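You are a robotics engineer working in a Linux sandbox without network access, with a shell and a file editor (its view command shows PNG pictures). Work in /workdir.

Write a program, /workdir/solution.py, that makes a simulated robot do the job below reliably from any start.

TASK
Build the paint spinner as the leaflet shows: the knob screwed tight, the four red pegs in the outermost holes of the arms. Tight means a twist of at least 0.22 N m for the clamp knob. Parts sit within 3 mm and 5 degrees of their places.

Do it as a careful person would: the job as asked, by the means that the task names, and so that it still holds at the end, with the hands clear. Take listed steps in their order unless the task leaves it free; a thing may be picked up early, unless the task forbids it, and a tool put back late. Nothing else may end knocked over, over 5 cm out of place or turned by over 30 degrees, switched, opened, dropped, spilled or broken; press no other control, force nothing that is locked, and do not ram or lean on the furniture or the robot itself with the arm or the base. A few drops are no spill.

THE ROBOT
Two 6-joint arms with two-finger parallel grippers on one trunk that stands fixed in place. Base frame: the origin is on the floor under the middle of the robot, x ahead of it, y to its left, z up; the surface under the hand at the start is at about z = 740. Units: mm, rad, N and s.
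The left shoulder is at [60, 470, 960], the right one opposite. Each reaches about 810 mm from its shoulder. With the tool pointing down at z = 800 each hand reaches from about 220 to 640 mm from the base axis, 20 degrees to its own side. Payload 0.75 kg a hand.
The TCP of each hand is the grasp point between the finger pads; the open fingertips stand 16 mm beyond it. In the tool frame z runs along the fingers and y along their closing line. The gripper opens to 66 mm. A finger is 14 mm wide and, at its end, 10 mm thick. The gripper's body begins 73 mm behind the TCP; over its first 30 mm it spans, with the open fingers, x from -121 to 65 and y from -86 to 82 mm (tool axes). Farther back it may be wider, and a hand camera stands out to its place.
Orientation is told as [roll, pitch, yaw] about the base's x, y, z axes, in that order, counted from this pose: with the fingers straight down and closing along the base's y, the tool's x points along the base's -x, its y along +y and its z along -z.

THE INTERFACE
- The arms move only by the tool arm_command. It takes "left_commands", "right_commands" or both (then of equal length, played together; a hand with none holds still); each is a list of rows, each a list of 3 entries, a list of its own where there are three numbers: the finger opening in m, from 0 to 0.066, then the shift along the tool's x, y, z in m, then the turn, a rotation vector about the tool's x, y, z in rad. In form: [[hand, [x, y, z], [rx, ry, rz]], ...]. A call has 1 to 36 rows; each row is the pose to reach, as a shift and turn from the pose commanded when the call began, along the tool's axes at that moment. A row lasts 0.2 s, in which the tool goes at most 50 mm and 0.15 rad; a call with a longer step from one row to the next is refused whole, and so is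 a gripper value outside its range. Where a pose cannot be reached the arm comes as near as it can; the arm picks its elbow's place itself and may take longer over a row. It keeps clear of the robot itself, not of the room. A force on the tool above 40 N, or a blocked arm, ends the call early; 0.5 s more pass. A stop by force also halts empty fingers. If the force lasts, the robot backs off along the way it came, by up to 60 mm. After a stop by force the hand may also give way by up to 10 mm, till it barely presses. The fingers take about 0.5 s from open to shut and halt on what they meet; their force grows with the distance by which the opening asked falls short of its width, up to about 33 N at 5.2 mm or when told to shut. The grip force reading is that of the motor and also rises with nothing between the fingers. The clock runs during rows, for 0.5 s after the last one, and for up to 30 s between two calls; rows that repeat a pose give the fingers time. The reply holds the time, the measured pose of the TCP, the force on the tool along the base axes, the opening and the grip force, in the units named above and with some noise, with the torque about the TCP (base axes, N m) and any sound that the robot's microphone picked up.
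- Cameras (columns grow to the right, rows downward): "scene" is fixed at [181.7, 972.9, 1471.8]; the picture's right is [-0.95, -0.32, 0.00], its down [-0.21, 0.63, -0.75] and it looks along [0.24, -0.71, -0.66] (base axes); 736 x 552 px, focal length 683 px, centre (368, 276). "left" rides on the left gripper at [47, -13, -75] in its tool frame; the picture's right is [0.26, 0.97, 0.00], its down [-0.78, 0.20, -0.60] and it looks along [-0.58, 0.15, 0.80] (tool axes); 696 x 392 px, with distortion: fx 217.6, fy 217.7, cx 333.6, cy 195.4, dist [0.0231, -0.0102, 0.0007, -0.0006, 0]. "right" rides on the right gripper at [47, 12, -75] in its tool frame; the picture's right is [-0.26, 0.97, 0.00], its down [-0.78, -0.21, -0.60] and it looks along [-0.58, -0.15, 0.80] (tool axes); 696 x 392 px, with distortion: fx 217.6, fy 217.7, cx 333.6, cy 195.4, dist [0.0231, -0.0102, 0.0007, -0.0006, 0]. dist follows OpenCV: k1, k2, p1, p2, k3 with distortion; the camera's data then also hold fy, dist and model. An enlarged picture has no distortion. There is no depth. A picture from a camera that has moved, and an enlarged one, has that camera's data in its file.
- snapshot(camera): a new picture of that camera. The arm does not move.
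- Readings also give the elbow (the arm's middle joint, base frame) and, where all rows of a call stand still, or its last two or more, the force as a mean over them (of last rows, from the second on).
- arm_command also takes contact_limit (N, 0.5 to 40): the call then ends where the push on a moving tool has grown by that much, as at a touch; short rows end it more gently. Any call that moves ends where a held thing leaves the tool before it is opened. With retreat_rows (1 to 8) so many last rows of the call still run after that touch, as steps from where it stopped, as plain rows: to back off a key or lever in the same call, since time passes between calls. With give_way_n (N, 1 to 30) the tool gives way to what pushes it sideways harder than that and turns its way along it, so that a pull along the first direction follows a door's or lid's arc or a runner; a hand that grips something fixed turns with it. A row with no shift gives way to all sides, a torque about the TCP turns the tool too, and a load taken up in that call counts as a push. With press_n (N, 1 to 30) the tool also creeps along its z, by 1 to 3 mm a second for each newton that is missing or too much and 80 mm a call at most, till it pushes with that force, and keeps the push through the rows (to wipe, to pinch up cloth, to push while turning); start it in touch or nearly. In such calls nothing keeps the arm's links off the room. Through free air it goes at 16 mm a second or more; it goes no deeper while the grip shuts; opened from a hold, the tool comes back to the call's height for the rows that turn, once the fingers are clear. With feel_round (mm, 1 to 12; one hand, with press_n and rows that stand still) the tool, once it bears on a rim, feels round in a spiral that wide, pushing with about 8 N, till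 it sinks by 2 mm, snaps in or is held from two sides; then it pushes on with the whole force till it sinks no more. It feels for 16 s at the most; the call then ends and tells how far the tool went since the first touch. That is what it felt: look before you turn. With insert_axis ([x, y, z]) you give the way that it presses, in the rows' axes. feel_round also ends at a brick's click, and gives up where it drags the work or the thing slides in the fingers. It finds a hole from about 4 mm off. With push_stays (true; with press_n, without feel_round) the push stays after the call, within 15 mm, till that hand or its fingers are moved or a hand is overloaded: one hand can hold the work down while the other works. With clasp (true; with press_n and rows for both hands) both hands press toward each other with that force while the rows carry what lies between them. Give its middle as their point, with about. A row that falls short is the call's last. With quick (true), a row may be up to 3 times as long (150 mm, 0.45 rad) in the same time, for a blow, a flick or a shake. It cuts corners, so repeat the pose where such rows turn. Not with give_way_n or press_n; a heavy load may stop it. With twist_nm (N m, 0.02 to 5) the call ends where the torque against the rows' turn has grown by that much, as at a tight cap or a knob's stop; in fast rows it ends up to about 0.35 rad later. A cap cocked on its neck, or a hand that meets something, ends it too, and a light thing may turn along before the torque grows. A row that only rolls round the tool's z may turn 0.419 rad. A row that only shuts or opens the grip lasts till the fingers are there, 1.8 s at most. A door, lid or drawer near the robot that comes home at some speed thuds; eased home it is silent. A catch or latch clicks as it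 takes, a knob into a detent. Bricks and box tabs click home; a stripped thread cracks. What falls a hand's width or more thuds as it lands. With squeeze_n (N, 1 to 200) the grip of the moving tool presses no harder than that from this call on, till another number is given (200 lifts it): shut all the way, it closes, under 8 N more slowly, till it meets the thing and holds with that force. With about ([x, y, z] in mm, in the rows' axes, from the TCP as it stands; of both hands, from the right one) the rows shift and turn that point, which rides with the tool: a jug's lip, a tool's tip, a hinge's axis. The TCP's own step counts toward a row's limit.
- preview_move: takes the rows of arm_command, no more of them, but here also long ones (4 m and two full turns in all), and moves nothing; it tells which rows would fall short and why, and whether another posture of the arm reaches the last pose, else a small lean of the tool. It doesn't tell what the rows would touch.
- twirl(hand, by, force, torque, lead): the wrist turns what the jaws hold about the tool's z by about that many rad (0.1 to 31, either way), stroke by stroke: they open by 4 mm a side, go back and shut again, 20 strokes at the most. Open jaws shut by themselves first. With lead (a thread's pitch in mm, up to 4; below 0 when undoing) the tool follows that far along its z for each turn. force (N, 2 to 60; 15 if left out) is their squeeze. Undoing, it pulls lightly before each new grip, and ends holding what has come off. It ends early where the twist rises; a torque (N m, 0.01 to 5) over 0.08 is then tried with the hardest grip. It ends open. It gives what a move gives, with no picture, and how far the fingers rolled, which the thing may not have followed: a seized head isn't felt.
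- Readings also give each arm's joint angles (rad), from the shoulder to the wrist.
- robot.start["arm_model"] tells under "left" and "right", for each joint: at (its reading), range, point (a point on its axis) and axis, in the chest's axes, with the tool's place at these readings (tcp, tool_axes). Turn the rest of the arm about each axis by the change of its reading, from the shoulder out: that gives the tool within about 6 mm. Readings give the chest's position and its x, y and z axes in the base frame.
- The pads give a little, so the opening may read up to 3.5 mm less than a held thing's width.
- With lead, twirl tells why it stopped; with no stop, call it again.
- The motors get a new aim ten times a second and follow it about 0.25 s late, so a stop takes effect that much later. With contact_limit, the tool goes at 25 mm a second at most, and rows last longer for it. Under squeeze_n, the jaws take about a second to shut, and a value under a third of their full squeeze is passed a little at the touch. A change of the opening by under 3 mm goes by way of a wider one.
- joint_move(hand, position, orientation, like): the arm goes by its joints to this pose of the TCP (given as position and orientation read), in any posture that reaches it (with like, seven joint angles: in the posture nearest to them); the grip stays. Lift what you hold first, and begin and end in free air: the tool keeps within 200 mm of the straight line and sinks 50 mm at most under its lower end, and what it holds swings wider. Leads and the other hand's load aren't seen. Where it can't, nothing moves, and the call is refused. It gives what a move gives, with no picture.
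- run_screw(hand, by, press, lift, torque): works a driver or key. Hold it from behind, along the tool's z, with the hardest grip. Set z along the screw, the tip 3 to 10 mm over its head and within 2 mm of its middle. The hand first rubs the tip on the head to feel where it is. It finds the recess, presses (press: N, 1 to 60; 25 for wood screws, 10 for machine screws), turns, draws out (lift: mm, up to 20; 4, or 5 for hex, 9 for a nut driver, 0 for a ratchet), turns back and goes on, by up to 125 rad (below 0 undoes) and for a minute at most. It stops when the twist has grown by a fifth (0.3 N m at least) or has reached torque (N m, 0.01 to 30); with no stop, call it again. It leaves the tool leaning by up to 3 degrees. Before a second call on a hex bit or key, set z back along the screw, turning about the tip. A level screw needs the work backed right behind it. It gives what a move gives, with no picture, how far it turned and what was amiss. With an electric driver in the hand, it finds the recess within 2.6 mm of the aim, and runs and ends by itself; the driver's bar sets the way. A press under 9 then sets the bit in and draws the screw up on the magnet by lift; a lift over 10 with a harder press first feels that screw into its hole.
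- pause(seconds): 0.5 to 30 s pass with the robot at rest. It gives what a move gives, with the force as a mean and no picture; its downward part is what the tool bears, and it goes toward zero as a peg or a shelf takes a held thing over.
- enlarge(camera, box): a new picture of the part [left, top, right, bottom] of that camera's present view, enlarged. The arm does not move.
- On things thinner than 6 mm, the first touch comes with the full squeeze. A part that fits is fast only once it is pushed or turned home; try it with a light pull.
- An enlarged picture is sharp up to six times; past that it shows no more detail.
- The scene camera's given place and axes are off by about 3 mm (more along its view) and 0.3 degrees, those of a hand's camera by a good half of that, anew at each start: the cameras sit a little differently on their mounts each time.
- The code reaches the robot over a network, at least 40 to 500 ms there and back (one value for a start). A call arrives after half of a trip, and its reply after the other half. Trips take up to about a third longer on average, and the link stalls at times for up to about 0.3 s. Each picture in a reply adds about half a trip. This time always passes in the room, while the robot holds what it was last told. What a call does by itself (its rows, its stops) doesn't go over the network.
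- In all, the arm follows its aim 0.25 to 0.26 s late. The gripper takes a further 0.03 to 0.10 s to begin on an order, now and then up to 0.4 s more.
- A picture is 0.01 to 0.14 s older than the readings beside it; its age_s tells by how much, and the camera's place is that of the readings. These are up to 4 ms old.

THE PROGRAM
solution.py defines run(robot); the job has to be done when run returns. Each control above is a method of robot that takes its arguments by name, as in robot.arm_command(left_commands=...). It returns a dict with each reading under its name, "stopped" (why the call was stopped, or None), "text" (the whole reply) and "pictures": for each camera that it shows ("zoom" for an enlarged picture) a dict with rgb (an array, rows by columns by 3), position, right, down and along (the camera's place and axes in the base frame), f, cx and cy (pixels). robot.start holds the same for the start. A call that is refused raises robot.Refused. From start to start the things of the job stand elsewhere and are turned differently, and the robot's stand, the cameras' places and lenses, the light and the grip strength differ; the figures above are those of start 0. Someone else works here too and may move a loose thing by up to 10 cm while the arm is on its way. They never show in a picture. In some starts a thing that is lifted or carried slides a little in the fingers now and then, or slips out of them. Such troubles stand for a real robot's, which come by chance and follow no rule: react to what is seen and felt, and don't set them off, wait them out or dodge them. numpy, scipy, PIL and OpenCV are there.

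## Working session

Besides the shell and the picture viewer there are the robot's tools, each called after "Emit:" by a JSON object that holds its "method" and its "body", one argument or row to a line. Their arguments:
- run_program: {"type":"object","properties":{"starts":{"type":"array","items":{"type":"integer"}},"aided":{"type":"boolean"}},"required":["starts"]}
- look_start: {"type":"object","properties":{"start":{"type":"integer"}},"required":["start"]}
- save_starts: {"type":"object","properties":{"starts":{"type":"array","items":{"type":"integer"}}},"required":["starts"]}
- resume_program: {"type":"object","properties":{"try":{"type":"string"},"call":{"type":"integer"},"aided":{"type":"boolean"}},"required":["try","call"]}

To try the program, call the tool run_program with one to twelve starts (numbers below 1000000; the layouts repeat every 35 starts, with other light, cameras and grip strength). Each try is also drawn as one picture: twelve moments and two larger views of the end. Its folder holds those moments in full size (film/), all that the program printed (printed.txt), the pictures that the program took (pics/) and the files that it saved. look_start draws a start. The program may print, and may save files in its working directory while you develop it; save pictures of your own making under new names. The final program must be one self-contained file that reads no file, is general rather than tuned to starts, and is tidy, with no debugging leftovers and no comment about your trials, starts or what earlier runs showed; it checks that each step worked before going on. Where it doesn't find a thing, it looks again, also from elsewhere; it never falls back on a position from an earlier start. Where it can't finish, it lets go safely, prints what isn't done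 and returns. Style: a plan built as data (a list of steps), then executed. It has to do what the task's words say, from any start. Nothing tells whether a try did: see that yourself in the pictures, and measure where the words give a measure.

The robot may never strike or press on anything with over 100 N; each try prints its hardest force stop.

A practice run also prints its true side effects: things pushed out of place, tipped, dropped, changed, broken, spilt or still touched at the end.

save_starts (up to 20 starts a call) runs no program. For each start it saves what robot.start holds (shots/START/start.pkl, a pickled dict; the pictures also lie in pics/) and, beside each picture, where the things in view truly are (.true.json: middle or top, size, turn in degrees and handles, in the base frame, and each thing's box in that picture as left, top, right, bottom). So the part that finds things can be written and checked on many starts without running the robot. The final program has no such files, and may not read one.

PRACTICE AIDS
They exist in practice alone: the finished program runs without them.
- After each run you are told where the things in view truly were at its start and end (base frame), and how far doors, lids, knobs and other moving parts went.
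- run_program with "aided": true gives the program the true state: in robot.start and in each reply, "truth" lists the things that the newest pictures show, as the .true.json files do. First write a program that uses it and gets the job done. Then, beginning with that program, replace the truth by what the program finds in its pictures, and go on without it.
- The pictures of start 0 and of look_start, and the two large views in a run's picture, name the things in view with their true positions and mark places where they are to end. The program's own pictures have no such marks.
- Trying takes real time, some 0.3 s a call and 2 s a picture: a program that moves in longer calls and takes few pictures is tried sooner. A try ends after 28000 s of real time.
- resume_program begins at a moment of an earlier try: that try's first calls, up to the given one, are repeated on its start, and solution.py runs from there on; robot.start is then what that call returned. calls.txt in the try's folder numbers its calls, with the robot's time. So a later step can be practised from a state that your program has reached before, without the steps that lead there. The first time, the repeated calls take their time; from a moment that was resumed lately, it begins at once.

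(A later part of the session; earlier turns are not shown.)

```bash
cd /workdir; cat src/j_planner.py src/k_bench.py
```

```text
# ---------------------------------------------------------------- choosing grips and places

# How far the fingers may lean from a part's axis: for fine work, for a far part, to stand up
# a fallen one, and to carry it as it lies.
LEANS = (-0.3, -0.15, 0.0, 0.15, 0.3, 0.45, 0.58, 0.68, 0.76)
FAR_LEANS = LEANS + (0.86, 0.96)
RIGHTING = (-0.76, 0.86, 0.96)
CROSSWISE = tuple(way * (np.pi / 2 + lean) for way in (-1, 1) for lean in (-0.26, -0.13, 0.0, 0.13, 0.26))
MOVE_COST = 1.5
HANDOVER = np.array([400.0, -35.0])


@dataclasses.dataclass(frozen=True)
class Grip:
    """Which arm holds a part, where along it, and how far the fingers lean about their closing line.
    A fallen peg may also be held higher or lower than usual, or by its two ends."""
    arm: Arm
    name: str
    along: float
    lean: float
    rise: float = 0.0
    endwise: bool = False

    def on_part(self, roll=0.0):
        """The tool's pose in the part's axes."""
        hold = HOLDS[self.name]
        height = max(hold.height, 2 + 3.5 * np.cos(self.lean) + 5.4 * abs(np.sin(self.lean)) + 18 * abs(roll)) + self.rise
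        turn = pose(rot((roll + self.endwise * np.pi / 2, 0, 0)))
        return upright(self.along, hold.across, height) @ turn @ tool_pose((0, 0, 0), 0, self.lean) @ pose(p=-PAD)

    @property
    def rolls(self):
        """How far askew the fingers may come at the part; it turns to fit as they shut."""
        if symmetry(self.name):
            return 0.0, -0.12, 0.12, -0.24, 0.24
        return (0.0, -0.35, 0.35) if self.name == "peg" and self.crosswise and not self.endwise else (0.0,)

    @property
    def width(self):
        return SHAPES[self.name].skin[:, 2].max() if self.endwise else HOLDS[self.name].width

    @property
    def opening(self):
        return min(self.width + HOLDS[self.name].play, WIDE_OPEN)

    @property
    def crosswise(self):
        return self.lean in CROSSWISE

    @property
    def slant(self):
        """How far the fingers are from plumb when the part is set down."""
        return abs(abs(self.lean) - self.crosswise * np.pi / 2)

    @property
    def cost(self):
        awkward = 6 * self.crosswise + self.endwise + abs(self.rise) / 10
        return (self.slant / 0.65) ** 2 + max(0.0, abs(self.along) - 30) / 35 + awkward


@dataclasses.dataclass
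class Reach:
    """A way to have a hand on a part that stands at T, with the loose things that are in its way."""
    cost: float = np.inf
    grip: Grip = None
    T: np.ndarray = None
    tool: np.ndarray = None
    blockers: tuple = ()


def any_grip(name, arms, leans=FAR_LEANS):
    """The grips on a part, and what each costs."""
    leans = sorted({*leans, *(-lean for lean in leans if symmetry(name))})
    grips = [Grip(arm, name, along, lean) for arm in arms for along in HOLDS[name].along for lean in leans]
    return {grip: grip.cost for grip in grips}


def first_grips(thing, arms):
    """The grips with which a thing can be picked up as it stands or lies, and what each costs."""
    if not thing.lying:
        return any_grip(thing.name, arms)
    grips = list(any_grip(thing.name, arms, RIGHTING + CROSSWISE))
    if thing.name == "peg":
        grips += [dataclasses.replace(grip, rise=rise) for grip in grips if grip.crosswise for rise in (-6, 5)]
        grips += [Grip(arm, "peg", 0.0, way * np.pi / 2, -2.5, True) for arm in arms for way in (-1, 1)]
    return {grip: grip.cost for grip in grips}


def symmetry(name):
    """The turn after which a part can be gripped in the same way; 0 if any will do."""
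    return np.pi if len(HOLDS[name].along) > 1 else 0.0


def hand_points(arm, tool, opening):
    return apply(tool, hand_skin(arm.sign, round(opening)))


def crowding(points, things):
    """The cost of being at these points among the things, and the loose ones that would have to go.
    As a last resort the fingers may brush the wall of the bowl."""
    if points[:, 2].min() < TABLE_Z + 0.5:
        return np.inf, ()
    cost, blockers = 0.0, ()
    for thing in things:
        room = thing.gap(points)
        if thing.name == "board":
            cost += np.inf if room < -1 else 0.0
        elif room > 2.5:
            cost += max(0.0, 1 - room / 14) ** 2
        elif thing.loose:
            cost, blockers = cost + 2 * MOVE_COST, blockers + (thing,)
        else:
            cost += 9 - room if thing.name == "bowl" and room > -1 else np.inf
    return cost, blockers


def ways(T, offers, picking=False, shifts=(0,), taste=None):
    """The ways to have a hand on a part at T, and at T so shifted, with nothing else about; the cheapest first.
    offers gives the grips and what each costs otherwise, taste what a grip costs in a pose of the tool."""
    found = []
    for grip, cost in offers.items():
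        yaws = np.arange(0, 2 * np.pi - 0.01, symmetry(grip.name) or np.pi / (24 if grip.crosswise else 12))
        for roll in grip.rolls if picking else (0.0,):
            on_part = grip.on_part(roll)
            for tool in (T @ pose(rot_z(yaw)) @ on_part for yaw in yaws):
                if tool[2, 2] < (-0.85 if grip.crosswise else -0.3):
                    extra = taste(grip, tool) if taste else grip.crosswise * 5 * (1 + tool[2, 2])
                    strain = max(grip.arm.strain(shifted(tool, shift)) for shift in shifts)
                    found.append(Reach(cost + 10 * abs(roll) + extra + strain, grip, T, tool))
    return sorted((reach for reach in found if reach.cost < np.inf), key=lambda reach: reach.cost)


def swept(reach, shifts=(0,)):
    """Points that the hand passes through on its way to a part and back, and a small part with it."""
    points, shape = hand_points(reach.grip.arm, reach.tool, reach.grip.opening), SHAPES[reach.grip.name]
    lifted = np.vstack([points[::3], apply(reach.T, shape.skin)]) if shape.radius < 20 else points[::3]
    return np.vstack([points + shift for shift in shifts] + [lifted + height * UP for height in (25, 50)])


def cheapest(T, offers, things, picking=False, way=None, taste=None):
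    """The cheapest way to have a hand on a part at T among the things, and to draw it along a way if there is one."""
    best, shifts = Reach(), [0] if way is None else np.outer(steps(0, 1, 0.25), way)
    for reach in ways(T, offers, picking, shifts, taste):
        if reach.cost >= best.cost:
            break
        cost, reach.blockers = crowding(swept(reach, shifts), things)
        reach.cost += cost
        best = min(best, reach, key=lambda reach: reach.cost)
    return best


def best_turn(thing, arms, things, rotor):
    """By how much the rotor should be turned for a hand to get at a part that lies under it; None if no turn helps."""
    axis, best, tried = pose(p=rotor[0].at), (np.inf, None), 0
    for reach in ways(thing.T, first_grips(thing, arms), True):
        if reach.cost >= best[0] or tried > 40:
            break
        points = swept(reach)
        points = points[points[:, 2] < 890]
        cost = reach.cost + crowding(points, things)[0]
        if cost < best[0]:
            tried += 1
            for turn in steps(-np.pi, np.pi, np.pi / 24):
                there = apply(axis @ pose(rot_z(-turn)) @ inv(axis), points)
                total = cost + crowding(there, rotor)[0] + 0.4 * abs(turn) + 0.6 * (abs(turn) > 0.01)
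                best = min(best, (total, turn), key=lambda option: option[0])
    return best[1]


def peg_sight(hole, outward, grip, tool):
    """What it costs to set a peg with the camera where this pose has it.  The place of the hole is least sure along
    the line of sight; that should be nearly plumb, and run the way in which the rotor yields."""
    sight = hole - apply(tool, grip.arm.mount[:3, 3])
    return (max(0.0, abs(angle(sight, -UP) - 0.4) - 0.1) / 0.15) ** 2 + 1.5 * (unit(sight[:2]) @ outward[:2]) ** 2


def seatings(name, goals, arms, things, taste=None):
    """For each grip that can hold a part steadily at one of its goals, the best way to do so."""
    found = {}
    for grip in any_grip(name, arms, LEANS):
        best = min((cheapest(goal, {grip: 1.7 * grip.cost}, things, taste=taste) for goal in goals), key=lambda way: way.cost)
        if best.cost < np.inf:
            found[grip] = best
    limit = max(4, min([way.cost for way in found.values()], default=0) + 0.5)
    return {grip: way for grip, way in found.items() if way.cost < limit}


def free_spots(thing, board, clouds, lying):
    """Poses in which a part can stand or lie on the board, clear of the clouds of points, and the room round each."""
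    period = symmetry(thing.name)
    yaws = np.arange(6) * np.pi / 3 if lying else np.arange(0, period, np.pi / 12) if period else [0]
    grid = itertools.product(steps(-165, 165, 22), steps(-435, 435, 22), yaws)
    spots = np.array([board.T @ upright(x, y, 0, yaw) for x, y, yaw in grid])
    half = 60 if lying else thing.shape.skin[:, 1].max()
    spine = np.outer(steps(-95, 95, 20) if period else [0.0], (1, 0, 0))
    points = np.einsum("nab,kb->nka", spots[:, :3, :3], spine) + spots[:, None, :3, 3]
    room = np.min([plan_gap(points, cloud).min(1) for cloud in clouds], axis=0) - half
    middle = points[:, abs(spine[:, 0]) < 55]
    good = (room > 12) & (plan_gap(middle, board.skin).max(1) < -min(half + 12, 45))
    return spots[good] @ (on_its_side(thing.name) if lying else np.eye(4)), room[good]


def stretch(grip, places):
    """Roughly what it costs to reach as far as these places with a grip."""
    beyond = np.linalg.norm(places - SHOULDER[grip.arm.side][:2], axis=1) - 200 * np.sin(grip.slant) - 560
    return (np.maximum(0, beyond) / 25) ** 2


def stopover(thing, onward, arms, things, coming=(), keep_out=(), shun=None, held=None):
    """The cheapest way to pick a part up and stand it where one of the onward grips can take it,
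    also when the coming things are there.  A fallen part may first have to be laid elsewhere."""
    board = next(other for other in things if other.name == "board")
    clouds = [other.skin for other in [*things, *coming] if other is not board] + [*keep_out]
    picks = [Reach(0.0, held)] if held else [cheapest(thing.T, first_grips(thing, [arm]), things, True) for arm in arms]
    best = (np.inf, Reach(), Reach())
    for pick in filter(lambda pick: pick.grip, picks):
        spots, room = free_spots(thing, board, clouds, pick.grip.crosswise)
        offers = any_grip(thing.name, arms, RIGHTING) if pick.grip.crosswise else onward
        xy = spots[:, :2, 3]
        guess = np.maximum(0, 1 - room / 50) + np.linalg.norm(xy - thing.at[:2], axis=1) / 600
        if shun is not None:
            guess += 1.5 * np.maximum(0, 1 - np.linalg.norm(xy - shun, axis=1) / 200)
        later = np.min([cost + stretch(grip, xy) for grip, cost in offers.items()], axis=0)
        bound, tried = pick.cost + guess + later + stretch(pick.grip, xy), 0
        for k in np.argsort(bound):
            if bound[k] > best[0] - 0.15 or tried > (12 if best[0] < np.inf else 60):
                break
            put = cheapest(spots[k], {pick.grip: 0.0}, things)
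            if put.grip and not put.blockers:
                tried += 1
                cost = pick.cost + guess[k] + put.cost + cheapest(spots[k], offers, [*things, *coming]).cost
                best = min(best, (cost, pick, put), key=lambda option: option[0])
    return best


def choose_site(foot, builder, things):
    """Where the foot should stand for the work, and the loose things in the way of getting it there."""
    board = next(other for other in things if other.name == "board")
    grid = [(x, y, 0) for x in steps(-110, 110, 15) for y in steps(-380, 380, 15)]
    sites = np.vstack([foot.at, apply(board.T, grid)])
    slide = np.linalg.norm(sites - foot.at, axis=1)
    near, far = (np.linalg.norm(sites[:, :2] - SHOULDER[arm.side][:2], axis=1) for arm in (builder, builder.partner))
    cost = (0.8 * (slide > 0) + slide / 400 + (np.maximum(0, near - 480) / 35) ** 2 + (np.maximum(0, far - 770) / 28) ** 2
            + (np.maximum(0, 240 - np.linalg.norm(sites[:, :2] - HANDOVER * (1, builder.sign), axis=1)) / 45) ** 2)
    track = foot.at + np.linspace(0, 1, 12)[:, None, None] * (sites - foot.at)
    in_way = {}
    for thing in things:
        if thing is not board:
            in_way[thing] = (plan_gap(track, thing.skin).min(0) < 76) & (slide > 0)
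            if thing.name != "bowl":
                in_way[thing] |= plan_gap(sites, thing.skin) < (150 if thing.loose else 140)
            cost += np.where(in_way[thing], 0.6 * MOVE_COST if thing.loose else np.inf, 0)
    best = cost.argmin()
    return upright(*sites[best][:2], foot.at[2]), [thing for thing in in_way if in_way[thing][best]]


# ---------------------------------------------------------------- looking and moving about

CONTENTS = ("board", "holder", "foot", "bowl", "blue arm", "orange arm", "hub", "knob", "bearing") + 4 * ("peg",)
ROTOR = ("hub", "blue arm", "orange arm", "knob", "peg")
LEAFLET_ON_BOARD = pose(rot_y(-0.941), (200, -3, -6))
# Tool poses (x, y, z, yaw, lean) from which the bench is first pictured.
SURVEY = {
    "left": [(300, 560, 1000, 0, 0.15), (420, 520, 1000, 0, 0.5), (400, 250, 980, -0.2, 0.5), (280, 250, 1000, 0.5, 0.1),
             (300, 60, 960, -0.9, 0.1), (430, 90, 960, -0.5, 0.45), (400, 200, 940, -1.7, 0), (520, 260, 940, -2.6, -0.3)],
    "right": [(290, -350, 1000, 0, 0.15), (430, -330, 1000, -0.2, 0.5), (480, -250, 950, -1.0, 0.1),
              (290, -170, 1000, -0.3, 0.15), (430, -90, 960, 0.4, 0.5), (300, -60, 960, 0.9, 0.1), (420, -220, 940, 1.7, 0),
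              (580, -230, 930, 2.7, -0.4)],
}
SEEN = 0.45
ALLOWANCE = 3600.0  # s; after so long no new search or attempt is begun
ASKEW = (3, 3, 3, 0.1, 0.1, 0.1)
AT_A_GLANCE = (2, 2, 1, 0.02, 0.02, 0.02)


class Bench:
    """The two arms, what is known of the things before them, and the part in hand."""

    def __init__(self, robot):
        self.robot = robot
        self.arms = left, right = Arm(robot, "left"), Arm(robot, "right")
        left.partner, right.partner = right, left
        self.things = []
        self.held = self.grip = self.in_hand = None

    def named(self, name):
        return next(thing for thing in self.things if thing.name == name)

    def but(self, *these):
        return [thing for thing in self.things if thing not in these]

    def check_time(self):
        if self.arms[0].reply["time_s"] > ALLOWANCE:
            raise Trouble("it takes too long")

    def travel(self, arm, goal, alone=True, sag=0.0):
        """Takes a hand up, over the things and down to goal; the other one first gets out of its way."""
        if alone:
            self.park(arm.partner)
        load, speed = hand_skin(arm.sign, round(arm.width))[::3], 35.0
        laden = self.held and self.grip.arm is arm
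        if laden:
            load, speed = np.vstack([load, apply(self.in_hand, self.held.shape.skin)]), 15.0
        start, leaflet = arm.T, [thing for thing in self.things if thing.name == "leaflet"]
        swept = np.vstack([apply(T, load[::5]) for T in [start] + arm.line(start, goal, 45)])
        top = BODY_EDGE[1] + 15 if swept[:, 0].min() < BODY_EDGE[0] + 40 else BOARD_Z + 45
        top = max([top] + [thing.skin[:, 2].max() for thing in self.but(self.held, *leaflet)
                           if plan_gap(swept, thing.skin).min() < 40])
        drop = max(T[2, 3] - apply(T, load)[:, 2].min() for T in [start] + arm.line(start, goal, 45))
        up, over = (shifted(T, max(0.0, top + 18 + sag + drop - T[2, 3]) * UP) for T in (start, goal))
        for back in (0, 50, 100, 150):
            stops = [start, up] + [shifted(T, (-back, 0, 0)) for T in (up, over) if back] + [over, goal]
            legs = [arm.line(a, b, speed) for a, b in zip(stops, stops[1:])]
            if all(thing.gap(apply(T, load)) > 6 for thing in leaflet for leg in legs[1:-1] for T in leg[:-1]):
                break
        arm.follow(sum(legs, []))
        if not laden:
            arm.resync()

    def park(self, arm):
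        rest = tool_pose((260, arm.sign * 520, 1030))
        if norm(arm.T[:3, 3] - rest[:3, 3]) > 40:
            self.travel(arm, rest, alone=False)

    def snapshot(self, arm):
        return View(self.robot.snapshot(camera=arm.side)["pictures"][arm.side], arm)

    def closeup(self, arm, centres, radius):
        """An enlarged picture of the surroundings of some points."""
        lens = self.robot.start["pictures"][arm.side]
        size = np.array(lens["rgb"].shape[1::-1])
        local = apply(inv(arm.T @ arm.mount), centres).reshape(-1, 3)
        pixels, span = local[:, :2] / local[:, 2:] * lens["f"] + (lens["cx"], lens["cy"]), radius / local[:, 2:] * lens["f"]
        low, high = np.clip((pixels - span).min(0), 0, size), np.clip((pixels + span).max(0), 0, size)
        half = size / 2 * np.clip(((high - low) / size).max(), 1 / 6, 1)
        middle = np.clip((low + high) / 2, half, size - half)
        box = [int(x) for x in np.r_[middle - half, middle + half]]
        return View(self.robot.enlarge(camera=arm.side, box=box)["pictures"]["zoom"], arm)

    def screens(self, thing):
        """The things that may hide some of this one."""
        return [(other.shape, other.T) for other in self.but(self.held) if other.name not in ("board", "leaflet", thing.name)
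                and norm(other.at - thing.at) < other.shape.size + thing.shape.size + 120]

    def stances(self, thing):
        """How a thing may stand at its place, on the board, on the table or across the edge: poses and spreads."""
        T = upright(*thing.at[:2], BOARD_Z, heading(thing.T[:3, 0]))
        flat, found = (6, 6, 1.5, 0.008, 0.008, 0.15), []
        if thing.name == "board":
            return [(T, flat)]
        board = self.named("board")
        local = apply(inv(board.T), T[:3, 3])
        beyond = abs(local[:2]) - board.shape.skin[:, :2].max(0)
        out, past = board.T[:3, beyond.argmax()] * np.sign(local[beyond.argmax()]), beyond.max()
        extent = (thing.shape.skin[thing.shape.skin[:, 2] < 2] @ T[:3, :3].T @ out).max()
        if past < 4:
            found.append((T, flat))
        if -4 < past < extent + 2 and extent > 10:
            edge = pose(p=T[:3, 3] - past * out)
            tilt = np.arcsin((BOARD_Z - TABLE_Z) / (max(past, 0) + extent))
            found.append((edge @ pose(rot(tilt * np.cross(UP, out))) @ inv(edge) @ T, (6, 6, 2.5, 0.06, 0.06, 0.15)))
        if -extent < past < 4 and 10 < extent < 30:
            found += [(corner, ASKEW) for corner in tipped(T, 0.22) if corner[:3, 2] @ out > 0.1]
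        if past > min(extent - 4, 15):
            found.append((shifted(T, (TABLE_Z - BOARD_Z) * UP), flat))
        return found

    def fit_resting(self, thing, views, reach):
        """Fits a thing that rests near where it is thought to be; gives its pose and the support for it."""
        if not thing.on_bench:
            level = inv(thing.T) @ pose(p=thing.skin.mean(0))
            return fit(views, thing.shape, thing.T, ASKEW, self.screens(thing), reach, 0.15 * thing.lying, level)
        period = KINDS[thing.name].period
        turn = 0.0 if not period else period / 2 if period < 2 else min(0.07, reach / thing.shape.radius)
        return max((fit(views, thing.shape, T, spread, self.screens(thing), reach, turn) for T, spread in self.stances(thing)),
                   key=lambda found: found[1])

    def search(self, thing, views, guesses):
        """Of the guesses, the one that fits best and is no other thing: its merit and its pose."""
        best = (0.0, guesses[0][1])
        for score, T in sorted(guesses, key=lambda guess: -guess[0]):
            trial = Thing(thing.name, T)
            near = [view for view in views if view.shows(apply(T, [(0, 0, KINDS[thing.name].level)]), 5)[0]]
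            near = sorted(views if thing.shape.size > 200 else near, key=lambda view: -norm(view.eye - trial.at))
            if near and score > best[0]:
                trial.T, support = self.fit_resting(trial, near if thing.shape.size > 200 else near[-4:], 6)
                body = np.vstack([trial.skin, trial.skin.mean(0)])
                if all(other.gap(body) > -3 for other in self.but(thing) if other.name not in ("board", "leaflet")):
                    best = max(best, (score * support, trial.T), key=lambda found: found[0])
        return best

    def lookout(self, point, before, arms):
        """Pictures a point from close by and above, from another side than the views before."""
        options = []
        for arm, yaw, lean in itertools.product(arms, np.arange(12) * np.pi / 6, (-0.55, -0.3, 0.0, 0.3, 0.5)):
            T = tool_pose((0, 0, 0), yaw, lean)
            T = shifted(T, point - apply(T, (-20, 0, 180)))
            T[2, 3] = max(T[2, 3], 915)
            eye = apply(T, arm.mount[:3, 3])
            same = sum(np.exp(-norm(eye - view.eye) / 70) for view in before)
            options.append((0.3 * arm.strain(T) + (angle(eye - point, UP) / 0.6) ** 2 + 3 * same, arm, T))
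        for cost, arm, T in sorted(options, key=lambda option: option[0]):
            if cost < np.inf and crowding(hand_points(arm, T, WIDE_OPEN), self.things)[0] < 0.1:
                self.travel(arm, T)
                arm.fingers(WIDE_OPEN)
                view = self.snapshot(arm)
                view.screens = [(thing.shape, thing.T) for thing in self.things if thing.name in HOLDS and not thing.loose]
                return [view]
        return []

    def in_bowl(self, point):
        """Whether a point lies over the floor of the bowl, once that is on the foot."""
        return any(bowl.name == "bowl" and not bowl.loose and norm(point[:2] - bowl.at[:2]) < 125 for bowl in self.things)

    def guesses(self, thing, views, point):
        """How a part may have come to rest round a point: on the bench or in the bowl, upright or not."""
        reach, found = 130 + thing.shape.radius, []
        area = (*(point[:2] - reach), *(point[:2] + reach))
        floors = [(BOARD_Z, False), (BOARD_Z, True), (TABLE_Z, True)]
        floors += [(bowl.at[2] + 3, lying) for bowl in self.but(thing) if bowl.name == "bowl" and not bowl.loose
                   for lying in (False, True)]
        for floor, lying in floors:
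            if not lying or thing.name in ROLLERS:
                found += [(score, T) for score, T in candidates(views, thing.name, area, 5, floor, lying)
                          if self.in_bowl(T[:3, 3]) == (floor > BOARD_Z)]
        return found + [(0.8, T) for T in slanting_bars(views, thing.name, area)] if symmetry(thing.name) else found

    def bears_out(self, view, thing, T):
        """Whether one picture by itself shows a part at T."""
        support = fit([view], thing.shape, T, AT_A_GLANCE, self.screens(Thing(thing.name, T)), 3)[1]
        return support > SEEN and (thing.name != "peg" or view.redness(T) > 0.4)

    def spot(self, thing, views, point):
        """The pose in which the views show a part, at its last place or round a point; None if they do not."""
        merit, T = 0.0, thing.T
        if not thing.on_bench and len(views) > 1 and norm(point[:2] - thing.at[:2]) < 30:
            T, merit = max((self.fit_resting(Thing(thing.name, T), views, 8) for T in tipped(thing.T)), key=lambda f: f[1])
        if merit < 0.6 or not self.bears_out(views[-1], thing, T):
            merit, T = self.search(thing, views, self.guesses(thing, views, point))
        return T if merit > SEEN else None

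    def find(self, thing):
        """Looks for a thing at its last place and round it, from several sides, and then all over the bench,
        till two pictures agree on where it is."""
        grid = [np.array([x, y, BOARD_Z]) for x in (320, 470, 620) for y in steps(-400, 680, 180)]
        last, views = np.r_[thing.at[:2], min(thing.at[2], 830)], []
        thing.lost = True
        for point in 4 * [last] + sorted(grid, key=lambda point: norm(point - last)):
            self.check_time()
            for _ in range(3):
                views = views[-3:] + self.lookout(point, views, self.arms)
                T = self.spot(thing, views, point)
                if T is None:
                    break
                point = T[:3, 3]
                if sum(self.bears_out(view, thing, T) for view in views) > 1:
                    thing.T, thing.lost = T, False
                    return
        raise Trouble(f"the {thing.name} is nowhere to be seen")

    def find_lost(self):
        for thing in self.things:
            if thing.lost:
                self.find(thing)

    def survey(self):
        """Pictures the bench, calibrates the hands and finds everything."""
        views = []
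        for arm in self.arms:
            self.park(arm)
        for shift in (0, 35, -35):
            for arm in self.arms:
                for x, y, z, yaw, lean in SURVEY[arm.side]:
                    arm.move(tool_pose((x - abs(shift), y + shift, z), yaw + shift / 150, lean), 35)
                    views.append(self.snapshot(arm))
                self.park(arm)
            if calibrate(self.arms, views):
                break
        else:
            raise Trouble("the hands' pictures do not agree")
        self.things, missing = [], []
        guesses = {name: candidates(views, name, BENCH, CONTENTS.count(name) + 3) for name in set(CONTENTS)}
        for name in CONTENTS:
            thing = Thing(name, np.eye(4), loose=name in HOLDS)
            merit, thing.T = self.search(thing, views, guesses[name])
            (self.things if merit > SEEN or name == "board" else missing).append(thing)
        leaflet = Thing("leaflet", self.named("board").T @ LEAFLET_ON_BOARD)
        T, support = fit(views, leaflet.shape, leaflet.T, (2, 12, 8, 0.02, 0.01, 0.02), reach=16)
        self.things.append(Thing("leaflet", T) if support > SEEN else leaflet)
        for thing in missing:
            self.find(thing)
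            self.things.append(thing)
```

```bash
cd /workdir; cat src/l_hands.py
```

```text
# ---------------------------------------------------------------- taking and setting parts

STEADY = (4, 4, 1.5, 0.01, 0.01, 0.05)
IN_FINGERS = (2, 1, 1.5, 0.006, 0.04, 0.006)
BY_THE_RIM = (2, 0.3, 2, 0.02, 0.03, 0.02)
ON_ITS_SEAT = (0.5, 0.5, 4, 0.02, 0.02, 0.1)
IN_ITS_HOLE = (1, 1, 0.7, 0.02, 0.02, 0.1)
TIPPING = (0.5, 0.5, 0.5, 0.003, 0.1, 0.1)
BEARING_UNDER_ARMS = pose(p=(0, 0, -28))
# How far outward of the middle of its hole a peg is aimed, at first and after each time that it has caught.
RADIAL_AIMS = (0.05, 0.05, -0.35, 0.45)
# Ways in which a part may have moved in the fingers: a swivel and a slide toward the tips.
SLIPS = [(0, 0), (0, 4), (0, -4), (0.2, 0), (-0.2, 0), (0, 8), (0, -8), (0.45, 0), (-0.45, 0)]


def first_of(measured, assumed):
    return assumed if measured is None else measured


def sits(T, target):
    """Whether a part at T is in its place, as far as pictures tell."""
    off = inv(target) @ T
    return norm(off[:2, 3]) < 2.5 and abs(off[2, 3]) < 2.8 and angle(off[:3, 2], UP) < 0.08


def fresh_spot(misses, sight):
    """Where to try next, from the measured place of a seat; that is least sure along the line of sight."""
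    grid, sight = np.array(list(itertools.product(steps(-4, 4, 0.25), repeat=2))), unit(sight[:2])

    def nearness(spots, to):
        return np.exp(-0.5 * ((spots - to) ** 2).sum(-1) / 0.8 ** 2)

    along, across = grid @ sight, grid @ (sight[::-1] * (1, -1))
    chance = np.exp(-0.5 * ((along / 1.6) ** 2 + (across / 0.9) ** 2))
    for miss in misses:
        chance *= 1 - 0.9 * nearness(grid, miss)
    return grid[(nearness(grid[:, None], grid) @ chance).argmax()]


class Hands(Bench):
    """Takes one part at a time, keeps track of it in the fingers and sets it down."""

    def review(self, arm, near):
        """Checks that the loose things round a point are still there; tells which have moved."""
        view, moved = self.snapshot(arm), []
        if self.held:
            view.screens = [(self.held.shape, view.tool @ self.in_hand)]
        for thing in self.but(self.held):
            if thing.loose and norm(thing.at - near) < 150 + thing.shape.radius:
                shown, whole = (len(outline(v, thing.shape, thing.T, others)[0])
                                for v, others in ((view, self.screens(thing)), (view.unmasked(), ())))
                if shown > 0.5 * whole and fit([view], thing.shape, thing.T, STEADY, self.screens(thing), 5)[1] < 0.4:
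                    reach = 120 + thing.shape.radius
                    area = (*(thing.at[:2] - reach), *(thing.at[:2] + reach))
                    merit, T = self.search(thing, [view], candidates([view], thing.name, area, 4))
                    if merit > SEEN and norm(T[:3, 3] - thing.at) > 6:
                        thing.T, moved = T, moved + [thing]
        return moved

    def take(self, thing, reach):
        """Looks at a part from close by and grips it."""
        arm, grip, tool = reach.grip.arm, reach.grip, reach.tool
        on_part = inv(reach.T) @ tool
        self.travel(arm, shifted(tool, (120 if self.in_bowl(thing.at) else 75) * UP))
        arm.fingers(grip.opening, squeeze_n=200)
        if self.review(arm, thing.at):
            raise Trouble("something has been moved")
        views = []
        for height in (45, 20):
            arm.settle(shifted(tool, height * UP), 3.0, 2, 15)
            views.append(self.picture(arm, thing, apply(tool, PAD)))
            T, support = self.fit_resting(thing, views, 8)
            if support < SEEN:
                thing.lost = True
                raise Trouble(f"the {thing.name} is not where it was")
            thing.T = T
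            tool = turned_like(T, on_part, tool, symmetry(thing.name))
        tool[2, 3] += max(0.0, min(self.floor(thing) - thing.at[2], 3))
        for tolerance in (3, 4, 6):
            arm.settle(shifted(tool, 6 * UP), 1.0, 4)
            arm.move(tool, 3, free=False)
            if arm.T[2, 3] - tool[2, 3] < -0.5 or norm(arm.T[:2, 3] - tool[:2, 3]) > 1.5:
                arm.move(tool, 3, free=False)
            arm.relax()
            if norm(arm.T[:3, 3] - tool[:3, 3]) < tolerance:
                break
        else:
            raise Trouble(f"the fingers do not get round the {thing.name}")
        width = arm.fingers(0)
        self.held, self.grip, thing.loose = thing, grip, True
        self.in_hand = inv(turned_like(thing.T, grip.on_part(), tool, symmetry(thing.name))) @ thing.T
        if not self.gripping():
            self.let_go()
            thing.lost = True
            raise Trouble(f"the fingers closed to {width:.0f} mm on the {thing.name}")

    def floor(self, thing):
        """The height of the board or the table, whichever is nearer to a thing's bottom."""
        return min(BOARD_Z, TABLE_Z, key=lambda z: abs(z - thing.at[2]))

    def gripping(self):
        return max(self.grip.width - 4.5, 1.2) < self.grip.arm.width < self.grip.width + 3

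    def lift(self, height=20):
        arm = self.grip.arm
        arm.move(shifted(arm.T, height * UP), 5, free=False)
        self.check_grip()

    def bring(self, goal):
        self.travel(self.grip.arm, goal)
        self.check_grip()

    def check_grip(self):
        if not self.gripping():
            raise Trouble(f"the {self.held.name} has slipped")

    def picture(self, arm, thing, point):
        """A closeup of a small thing, or of a big one round a point."""
        if thing.shape.radius < 30:
            return self.closeup(arm, thing.skin.mean(0), thing.shape.size / 2 + 22)
        return self.closeup(arm, point, 130 if thing.name == "bowl" else 70)

    def measure_held(self, view):
        """Finds how the held part sits in the fingers; it may have slid or swivelled between the pads."""
        thing, best = self.held, (None, 0.0)
        shape, spread, reach, turn = (SHAPES["collar"], BY_THE_RIM, 2, 0.15) if thing.name == "bowl" else (
            thing.shape, IN_FINGERS, 4, 0.0)
        for swivel, slide in SLIPS:
            in_hand = pose(rot_y(swivel), PAD + (0, 0, slide)) @ pose(p=-PAD) @ self.in_hand
            thing.T = view.tool @ in_hand
            T, support = fit([view], shape, thing.T, spread, self.screens(thing), reach, turn, inv(in_hand) @ pose(p=PAD))
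            best = (T, support) if support > best[1] + 0.05 else best
            if best[1] > 0.68:
                break
        if best[1] < SEEN or not self.gripping():
            raise Trouble(f"the {thing.name} is not seen in the fingers")
        thing.T, self.in_hand = best[0], inv(view.tool) @ best[0]
        view.screens = [(thing.shape, thing.T)]

    def lower(self, tool, free, push):
        """Lowers the hand in short steps to a pose and a little beyond, or till it bears on something.
        Above the height free nothing is in the way."""
        arm = self.grip.arm
        for height in steps(-push, arm.T[2, 3] - tool[2, 3], 3.0)[-2::-1]:
            arm.move(shifted(tool, height * UP), 3, free=height > free)
            if arm.T[2, 3] - tool[2, 3] - height > 2.5 and height < free:
                break

    def let_go(self):
        arm, thing = self.grip.arm, self.held
        thing.T, self.held = arm.T @ self.in_hand, None
        arm.relax()
        arm.fingers(self.grip.opening)
        arm.move(shifted(arm.T, 45 * UP), 8, free=False)

    def stand(self, reach):
        """Stands the held part on the board."""
        arm, thing = self.grip.arm, self.held
        self.bring(shifted(reach.tool, 50 * UP))
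        if self.review(arm, reach.T[:3, 3]):
            raise Trouble("something has been moved")
        arm.move(shifted(reach.tool, 15 * UP), 10)
        self.measure_held(self.held_picture())
        tool = turned_like(reach.T, inv(self.in_hand), reach.tool, symmetry(thing.name))
        arm.settle(shifted(tool, 6 * UP), 1.5, 2)
        self.lower(tool, 3, 3)
        self.let_go()
        self.check_resting(thing, self.picture(arm, thing, apply(tool, PAD)))

    def check_resting(self, thing, view):
        """Measures where a thing that was let go has come to rest."""
        T, support = self.fit_resting(thing, [view], 10)
        if support > SEEN:
            thing.T = T
        else:
            self.find(thing)

    def locate(self, seat, views, reach=5.0, turn=0.06, doubt=4.0):
        """Measures a seat by the part that carries it; gives its pose, or None if it is not seen.
        The spinner as a whole is taken to have shifted and turned as that part has."""
        parent, pivot = self.named(seat.on), pose(p=seat.at)
        spins = parent.name in ROTOR
        tilt = 0.012 if spins and seat.part != "peg" else 0.003
        spread = (doubt, doubt, 1.2 if spins else 0.7, tilt, tilt, 0.1)
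        shape, screens = SHAPES[seat.sight or seat.on], self.screens(parent)
        T, support = fit(views, shape, parent.T, spread, screens, reach, turn * spins)
        if support < 0.85 and len(views) > 1:
            alone = fit(views[-1:], shape, parent.T, spread, screens, 6, turn * spins)
            T, support = alone if alone[1] > support + 0.1 else (T, support)
        if support < SEEN:
            return None
        axis, moved = pose(p=parent.at), np.r_[T[:2, 3] - parent.at[:2], 0]
        spin = axis @ pose(rot_z(rotvec(inv(parent.T) @ T)[2])) @ inv(axis)
        for thing in self.things:
            if thing.name in HOLDS and not thing.loose:
                thing.T = shifted(spin @ thing.T if thing.name in ROTOR else thing.T, moved)
        return T @ pivot

    def line_up(self, seat, tool, turn):
        """Brings the held part over its seat and measures both; gives the seat's pose and the tool's for it."""
        arm, thing = self.grip.arm, self.held
        over, views, target = (seat.depth + 13) * UP, [], self.place_of(seat)
        if thing.name == "bowl":
            self.bring(shifted(tool, over + 20 * UP))
        else:
            aside = [(cost, shifted(tool, over) @ pose(p=(-15, y * arm.sign, -30))) for cost, y in ((3, 0), (0, 38), (1, -38))]
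            self.bring(min(aside, key=lambda option: option[0] + arm.strain(option[1]))[1])
            views = [self.closeup(arm, target[:3, 3], 20 if seat.sight else 45)]
            views[0].screens = [(thing.shape, arm.T @ self.in_hand)]
            target = self.locate(seat, views, 7, 0.8 if seat.on == "hub" else 0.15)
            if target is None:
                target = self.locate(seat, views, 7, 0.8)
            if target is None:
                raise Trouble(f"the {seat.on} is not seen")
        self.measure_held(self.held_picture())
        tool = turned_like(target @ turn, inv(self.in_hand), tool, symmetry(thing.name))
        arm.move(shifted(tool, over + 20 * UP), 12)
        for _ in range(3):
            arm.settle(shifted(tool, over), 1.5, 2, 6)
            view = self.held_picture()
            self.measure_held(view)
            measured = self.locate(seat, views + [view], 2 if views else 6)
            if measured is None and not views:
                foot = self.named("foot")
                foot.loose = foot.lost = True
                raise Trouble("the foot is not seen under the bowl")
            target = first_of(measured, target)
            before, tool = tool, turned_like(target @ turn, inv(self.in_hand), tool, symmetry(thing.name))
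            if norm(tool[:3, 3] - before[:3, 3]) < 5:
                break
        return target, tool

    def work_in(self, seat, target, tool, misses):
        """Lowers the held part on its seat, and tells whether it sits.  Where it bears short of it, it is lifted a
        little and tried close by: at a fresh spot if it has missed, round about if it has entered and catches."""
        arm, caught = self.grip.arm, None
        for peck in range(9):
            if caught is None:
                aim = shifted(tool, np.r_[fresh_spot(misses, target[:3, 3] - apply(tool, arm.mount[:3, 3])), 0])
                arm.settle(shifted(aim, (seat.depth + 3) * UP), 0.6, 4, 4)
            else:
                aim = shifted(tool, caught * (1, 1, 0) + 1.8 * rot_z(2.4 * peck)[:, 0])
                arm.move(shifted(aim, (caught[2] + 2.5) * UP), 3, free=False)
            self.lower(aim, seat.depth + 1, 3)
            off = arm.T[:3, 3] - tool[:3, 3]
            if off[2] < 2.8:
                misses.append(off[:2])
                break
            if off[2] > seat.depth - 3.5:
                misses.append(off[:2])
                caught = None
            elif caught is None or off[2] < caught[2] - 2:
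                caught = off
        view = self.held_picture()
        self.measure_held(view)
        return sits(self.held.T, self.recheck(seat, view, target))

    def ease_in(self, seat, target, tool, misses):
        """Lets the held peg creep into its hole by sight, and tells whether it is in.  It must not bear on the
        arm: the rotor tips at a touch, and in falling back it throws out the other pegs."""
        arm, peg, bar = self.grip.arm, self.held, self.named(seat.on)
        at_rest, axes = target @ inv(pose(p=seat.at)), rot_z(heading(target[:3, :3] @ seat.at))
        level, touches, backing = target[2, 3], 0, False
        arm.settle(shifted(tool, (seat.depth + 3) * UP), 0.8, 3, 4)
        arm.fingers(0, squeeze_n=1)
        arm.relax()
        for look in range(70):
            view = self.held_picture()
            peg.T = view.tool @ self.in_hand
            clear = peg.at[2] - level > seat.depth + 0.3
            if clear:
                self.measure_held(view)
            view.screens = [(peg.shape, peg.T)]
            T, support = fit([view], bar.shape, at_rest, TIPPING, self.screens(bar), 2, 0.0, BEARING_UNDER_ARMS)
            if support < SEEN or not self.gripping():
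                break
            off, dip = (peg.at - apply(T, seat.at)) @ axes, level - apply(T, seat.at)[2]
            at_rest, level = T if clear else at_rest, level - dip * max(1 / (look + 1), 0.35 if clear else 0.1)
            touches = touches + 1 if dip > 0.65 and look and not clear else 0
            if touches == 2 and not backing:
                misses.append(off[:2])
            backing, inside = touches == 2 or backing and not clear, off[2] < seat.depth - 3
            if inside and (dip < 0.35 if backing else off[2] < 3.5 and not touches):
                return True
            miss = np.array([RADIAL_AIMS[len(misses) % len(RADIAL_AIMS)] - off[0], 0 if inside else -off[1]])
            if clear and (abs(np.r_[miss, off[2] - seat.depth]) > (0.9, 1.6, 4.5)).any():
                arm.move(shifted(arm.T, axes @ np.r_[miss, seat.depth + 2.5 - off[2]]), 1.5)
                arm.relax()
            else:
                ready = inside or (abs(miss) < np.array([0.3, 0.9]) * max(1, off[2] - seat.depth + 1.4)).all()
                arm.creep(0.6 * np.r_[miss, 1 if backing else -1 if ready and not touches else 0], axes)
        arm.move(shifted(arm.T, (level + seat.depth + 6 - peg.at[2]) * UP), 1.5, free=False)
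        arm.fingers(0, squeeze_n=200)
        return False

    def seat(self, seat, reach):
        """Lines the held part up over its seat by sight, lowers it on and lets go."""
        arm, thing, tool, misses = self.grip.arm, self.held, reach.tool, []
        turn = pose((inv(self.named(seat.on).T) @ reach.T)[:3, :3])
        for _ in range(4):
            target, tool = self.line_up(seat, tool, turn)
            if (self.ease_in if thing.name == "peg" else self.work_in)(seat, target, tool, misses):
                break
            self.lift(max(0.0, tool[2, 3] + seat.depth + 10 - arm.T[2, 3]))
        else:
            raise Trouble(f"the {thing.name} does not go on")
        self.let_go()
        self.check_seated(arm, thing, seat, target)

    def recheck(self, seat, view, target):
        """A seat's pose now; those on the rotor give way at a touch."""
        return first_of(self.locate(seat, [view], 2, doubt=1.0), target) if seat.on in ROTOR else target

    def held_picture(self):
        arm, thing = self.grip.arm, self.held
        return self.closeup(arm, apply(arm.T @ self.in_hand, 10 * UP), 50 if thing.shape.radius > 30 else 36)

    def seen_on(self, seat, thing, view, target):
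        """Whether a view shows a part on its seat; if so, it counts as a part of the spinner from now on."""
        spread = {"bowl": STEADY, "peg": IN_ITS_HOLE}.get(thing.name, ON_ITS_SEAT)
        guess = turned_like(target, np.eye(4), thing.T, 0.0)
        T, support = fit([view], thing.shape, guess, spread, self.screens(thing), 2, 0.8 if thing.name == "hub" else 0.0)
        if support < SEEN or not sits(T, target) or thing.name == "peg" and (support < 0.52 or view.redness(T) < 0.5):
            return False
        thing.T, thing.loose, thing.lost = turned_like(self.place_of(seat), np.eye(4), T, 0.0), False, False
        return True

    def place_of(self, seat):
        return self.named(seat.on).T @ pose(p=seat.at)

    def check_seated(self, arm, thing, seat, target):
        """Looks whether a part that was let go sits in its place."""
        view = self.closeup(arm, target[:3, 3] + 10 * UP, 130 if thing.name == "bowl" else 50)
        if not self.seen_on(seat, thing, view, self.recheck(seat, view, target)):
            thing.lost = thing.loose
            raise Trouble(f"the {thing.name} is not in its place")
```

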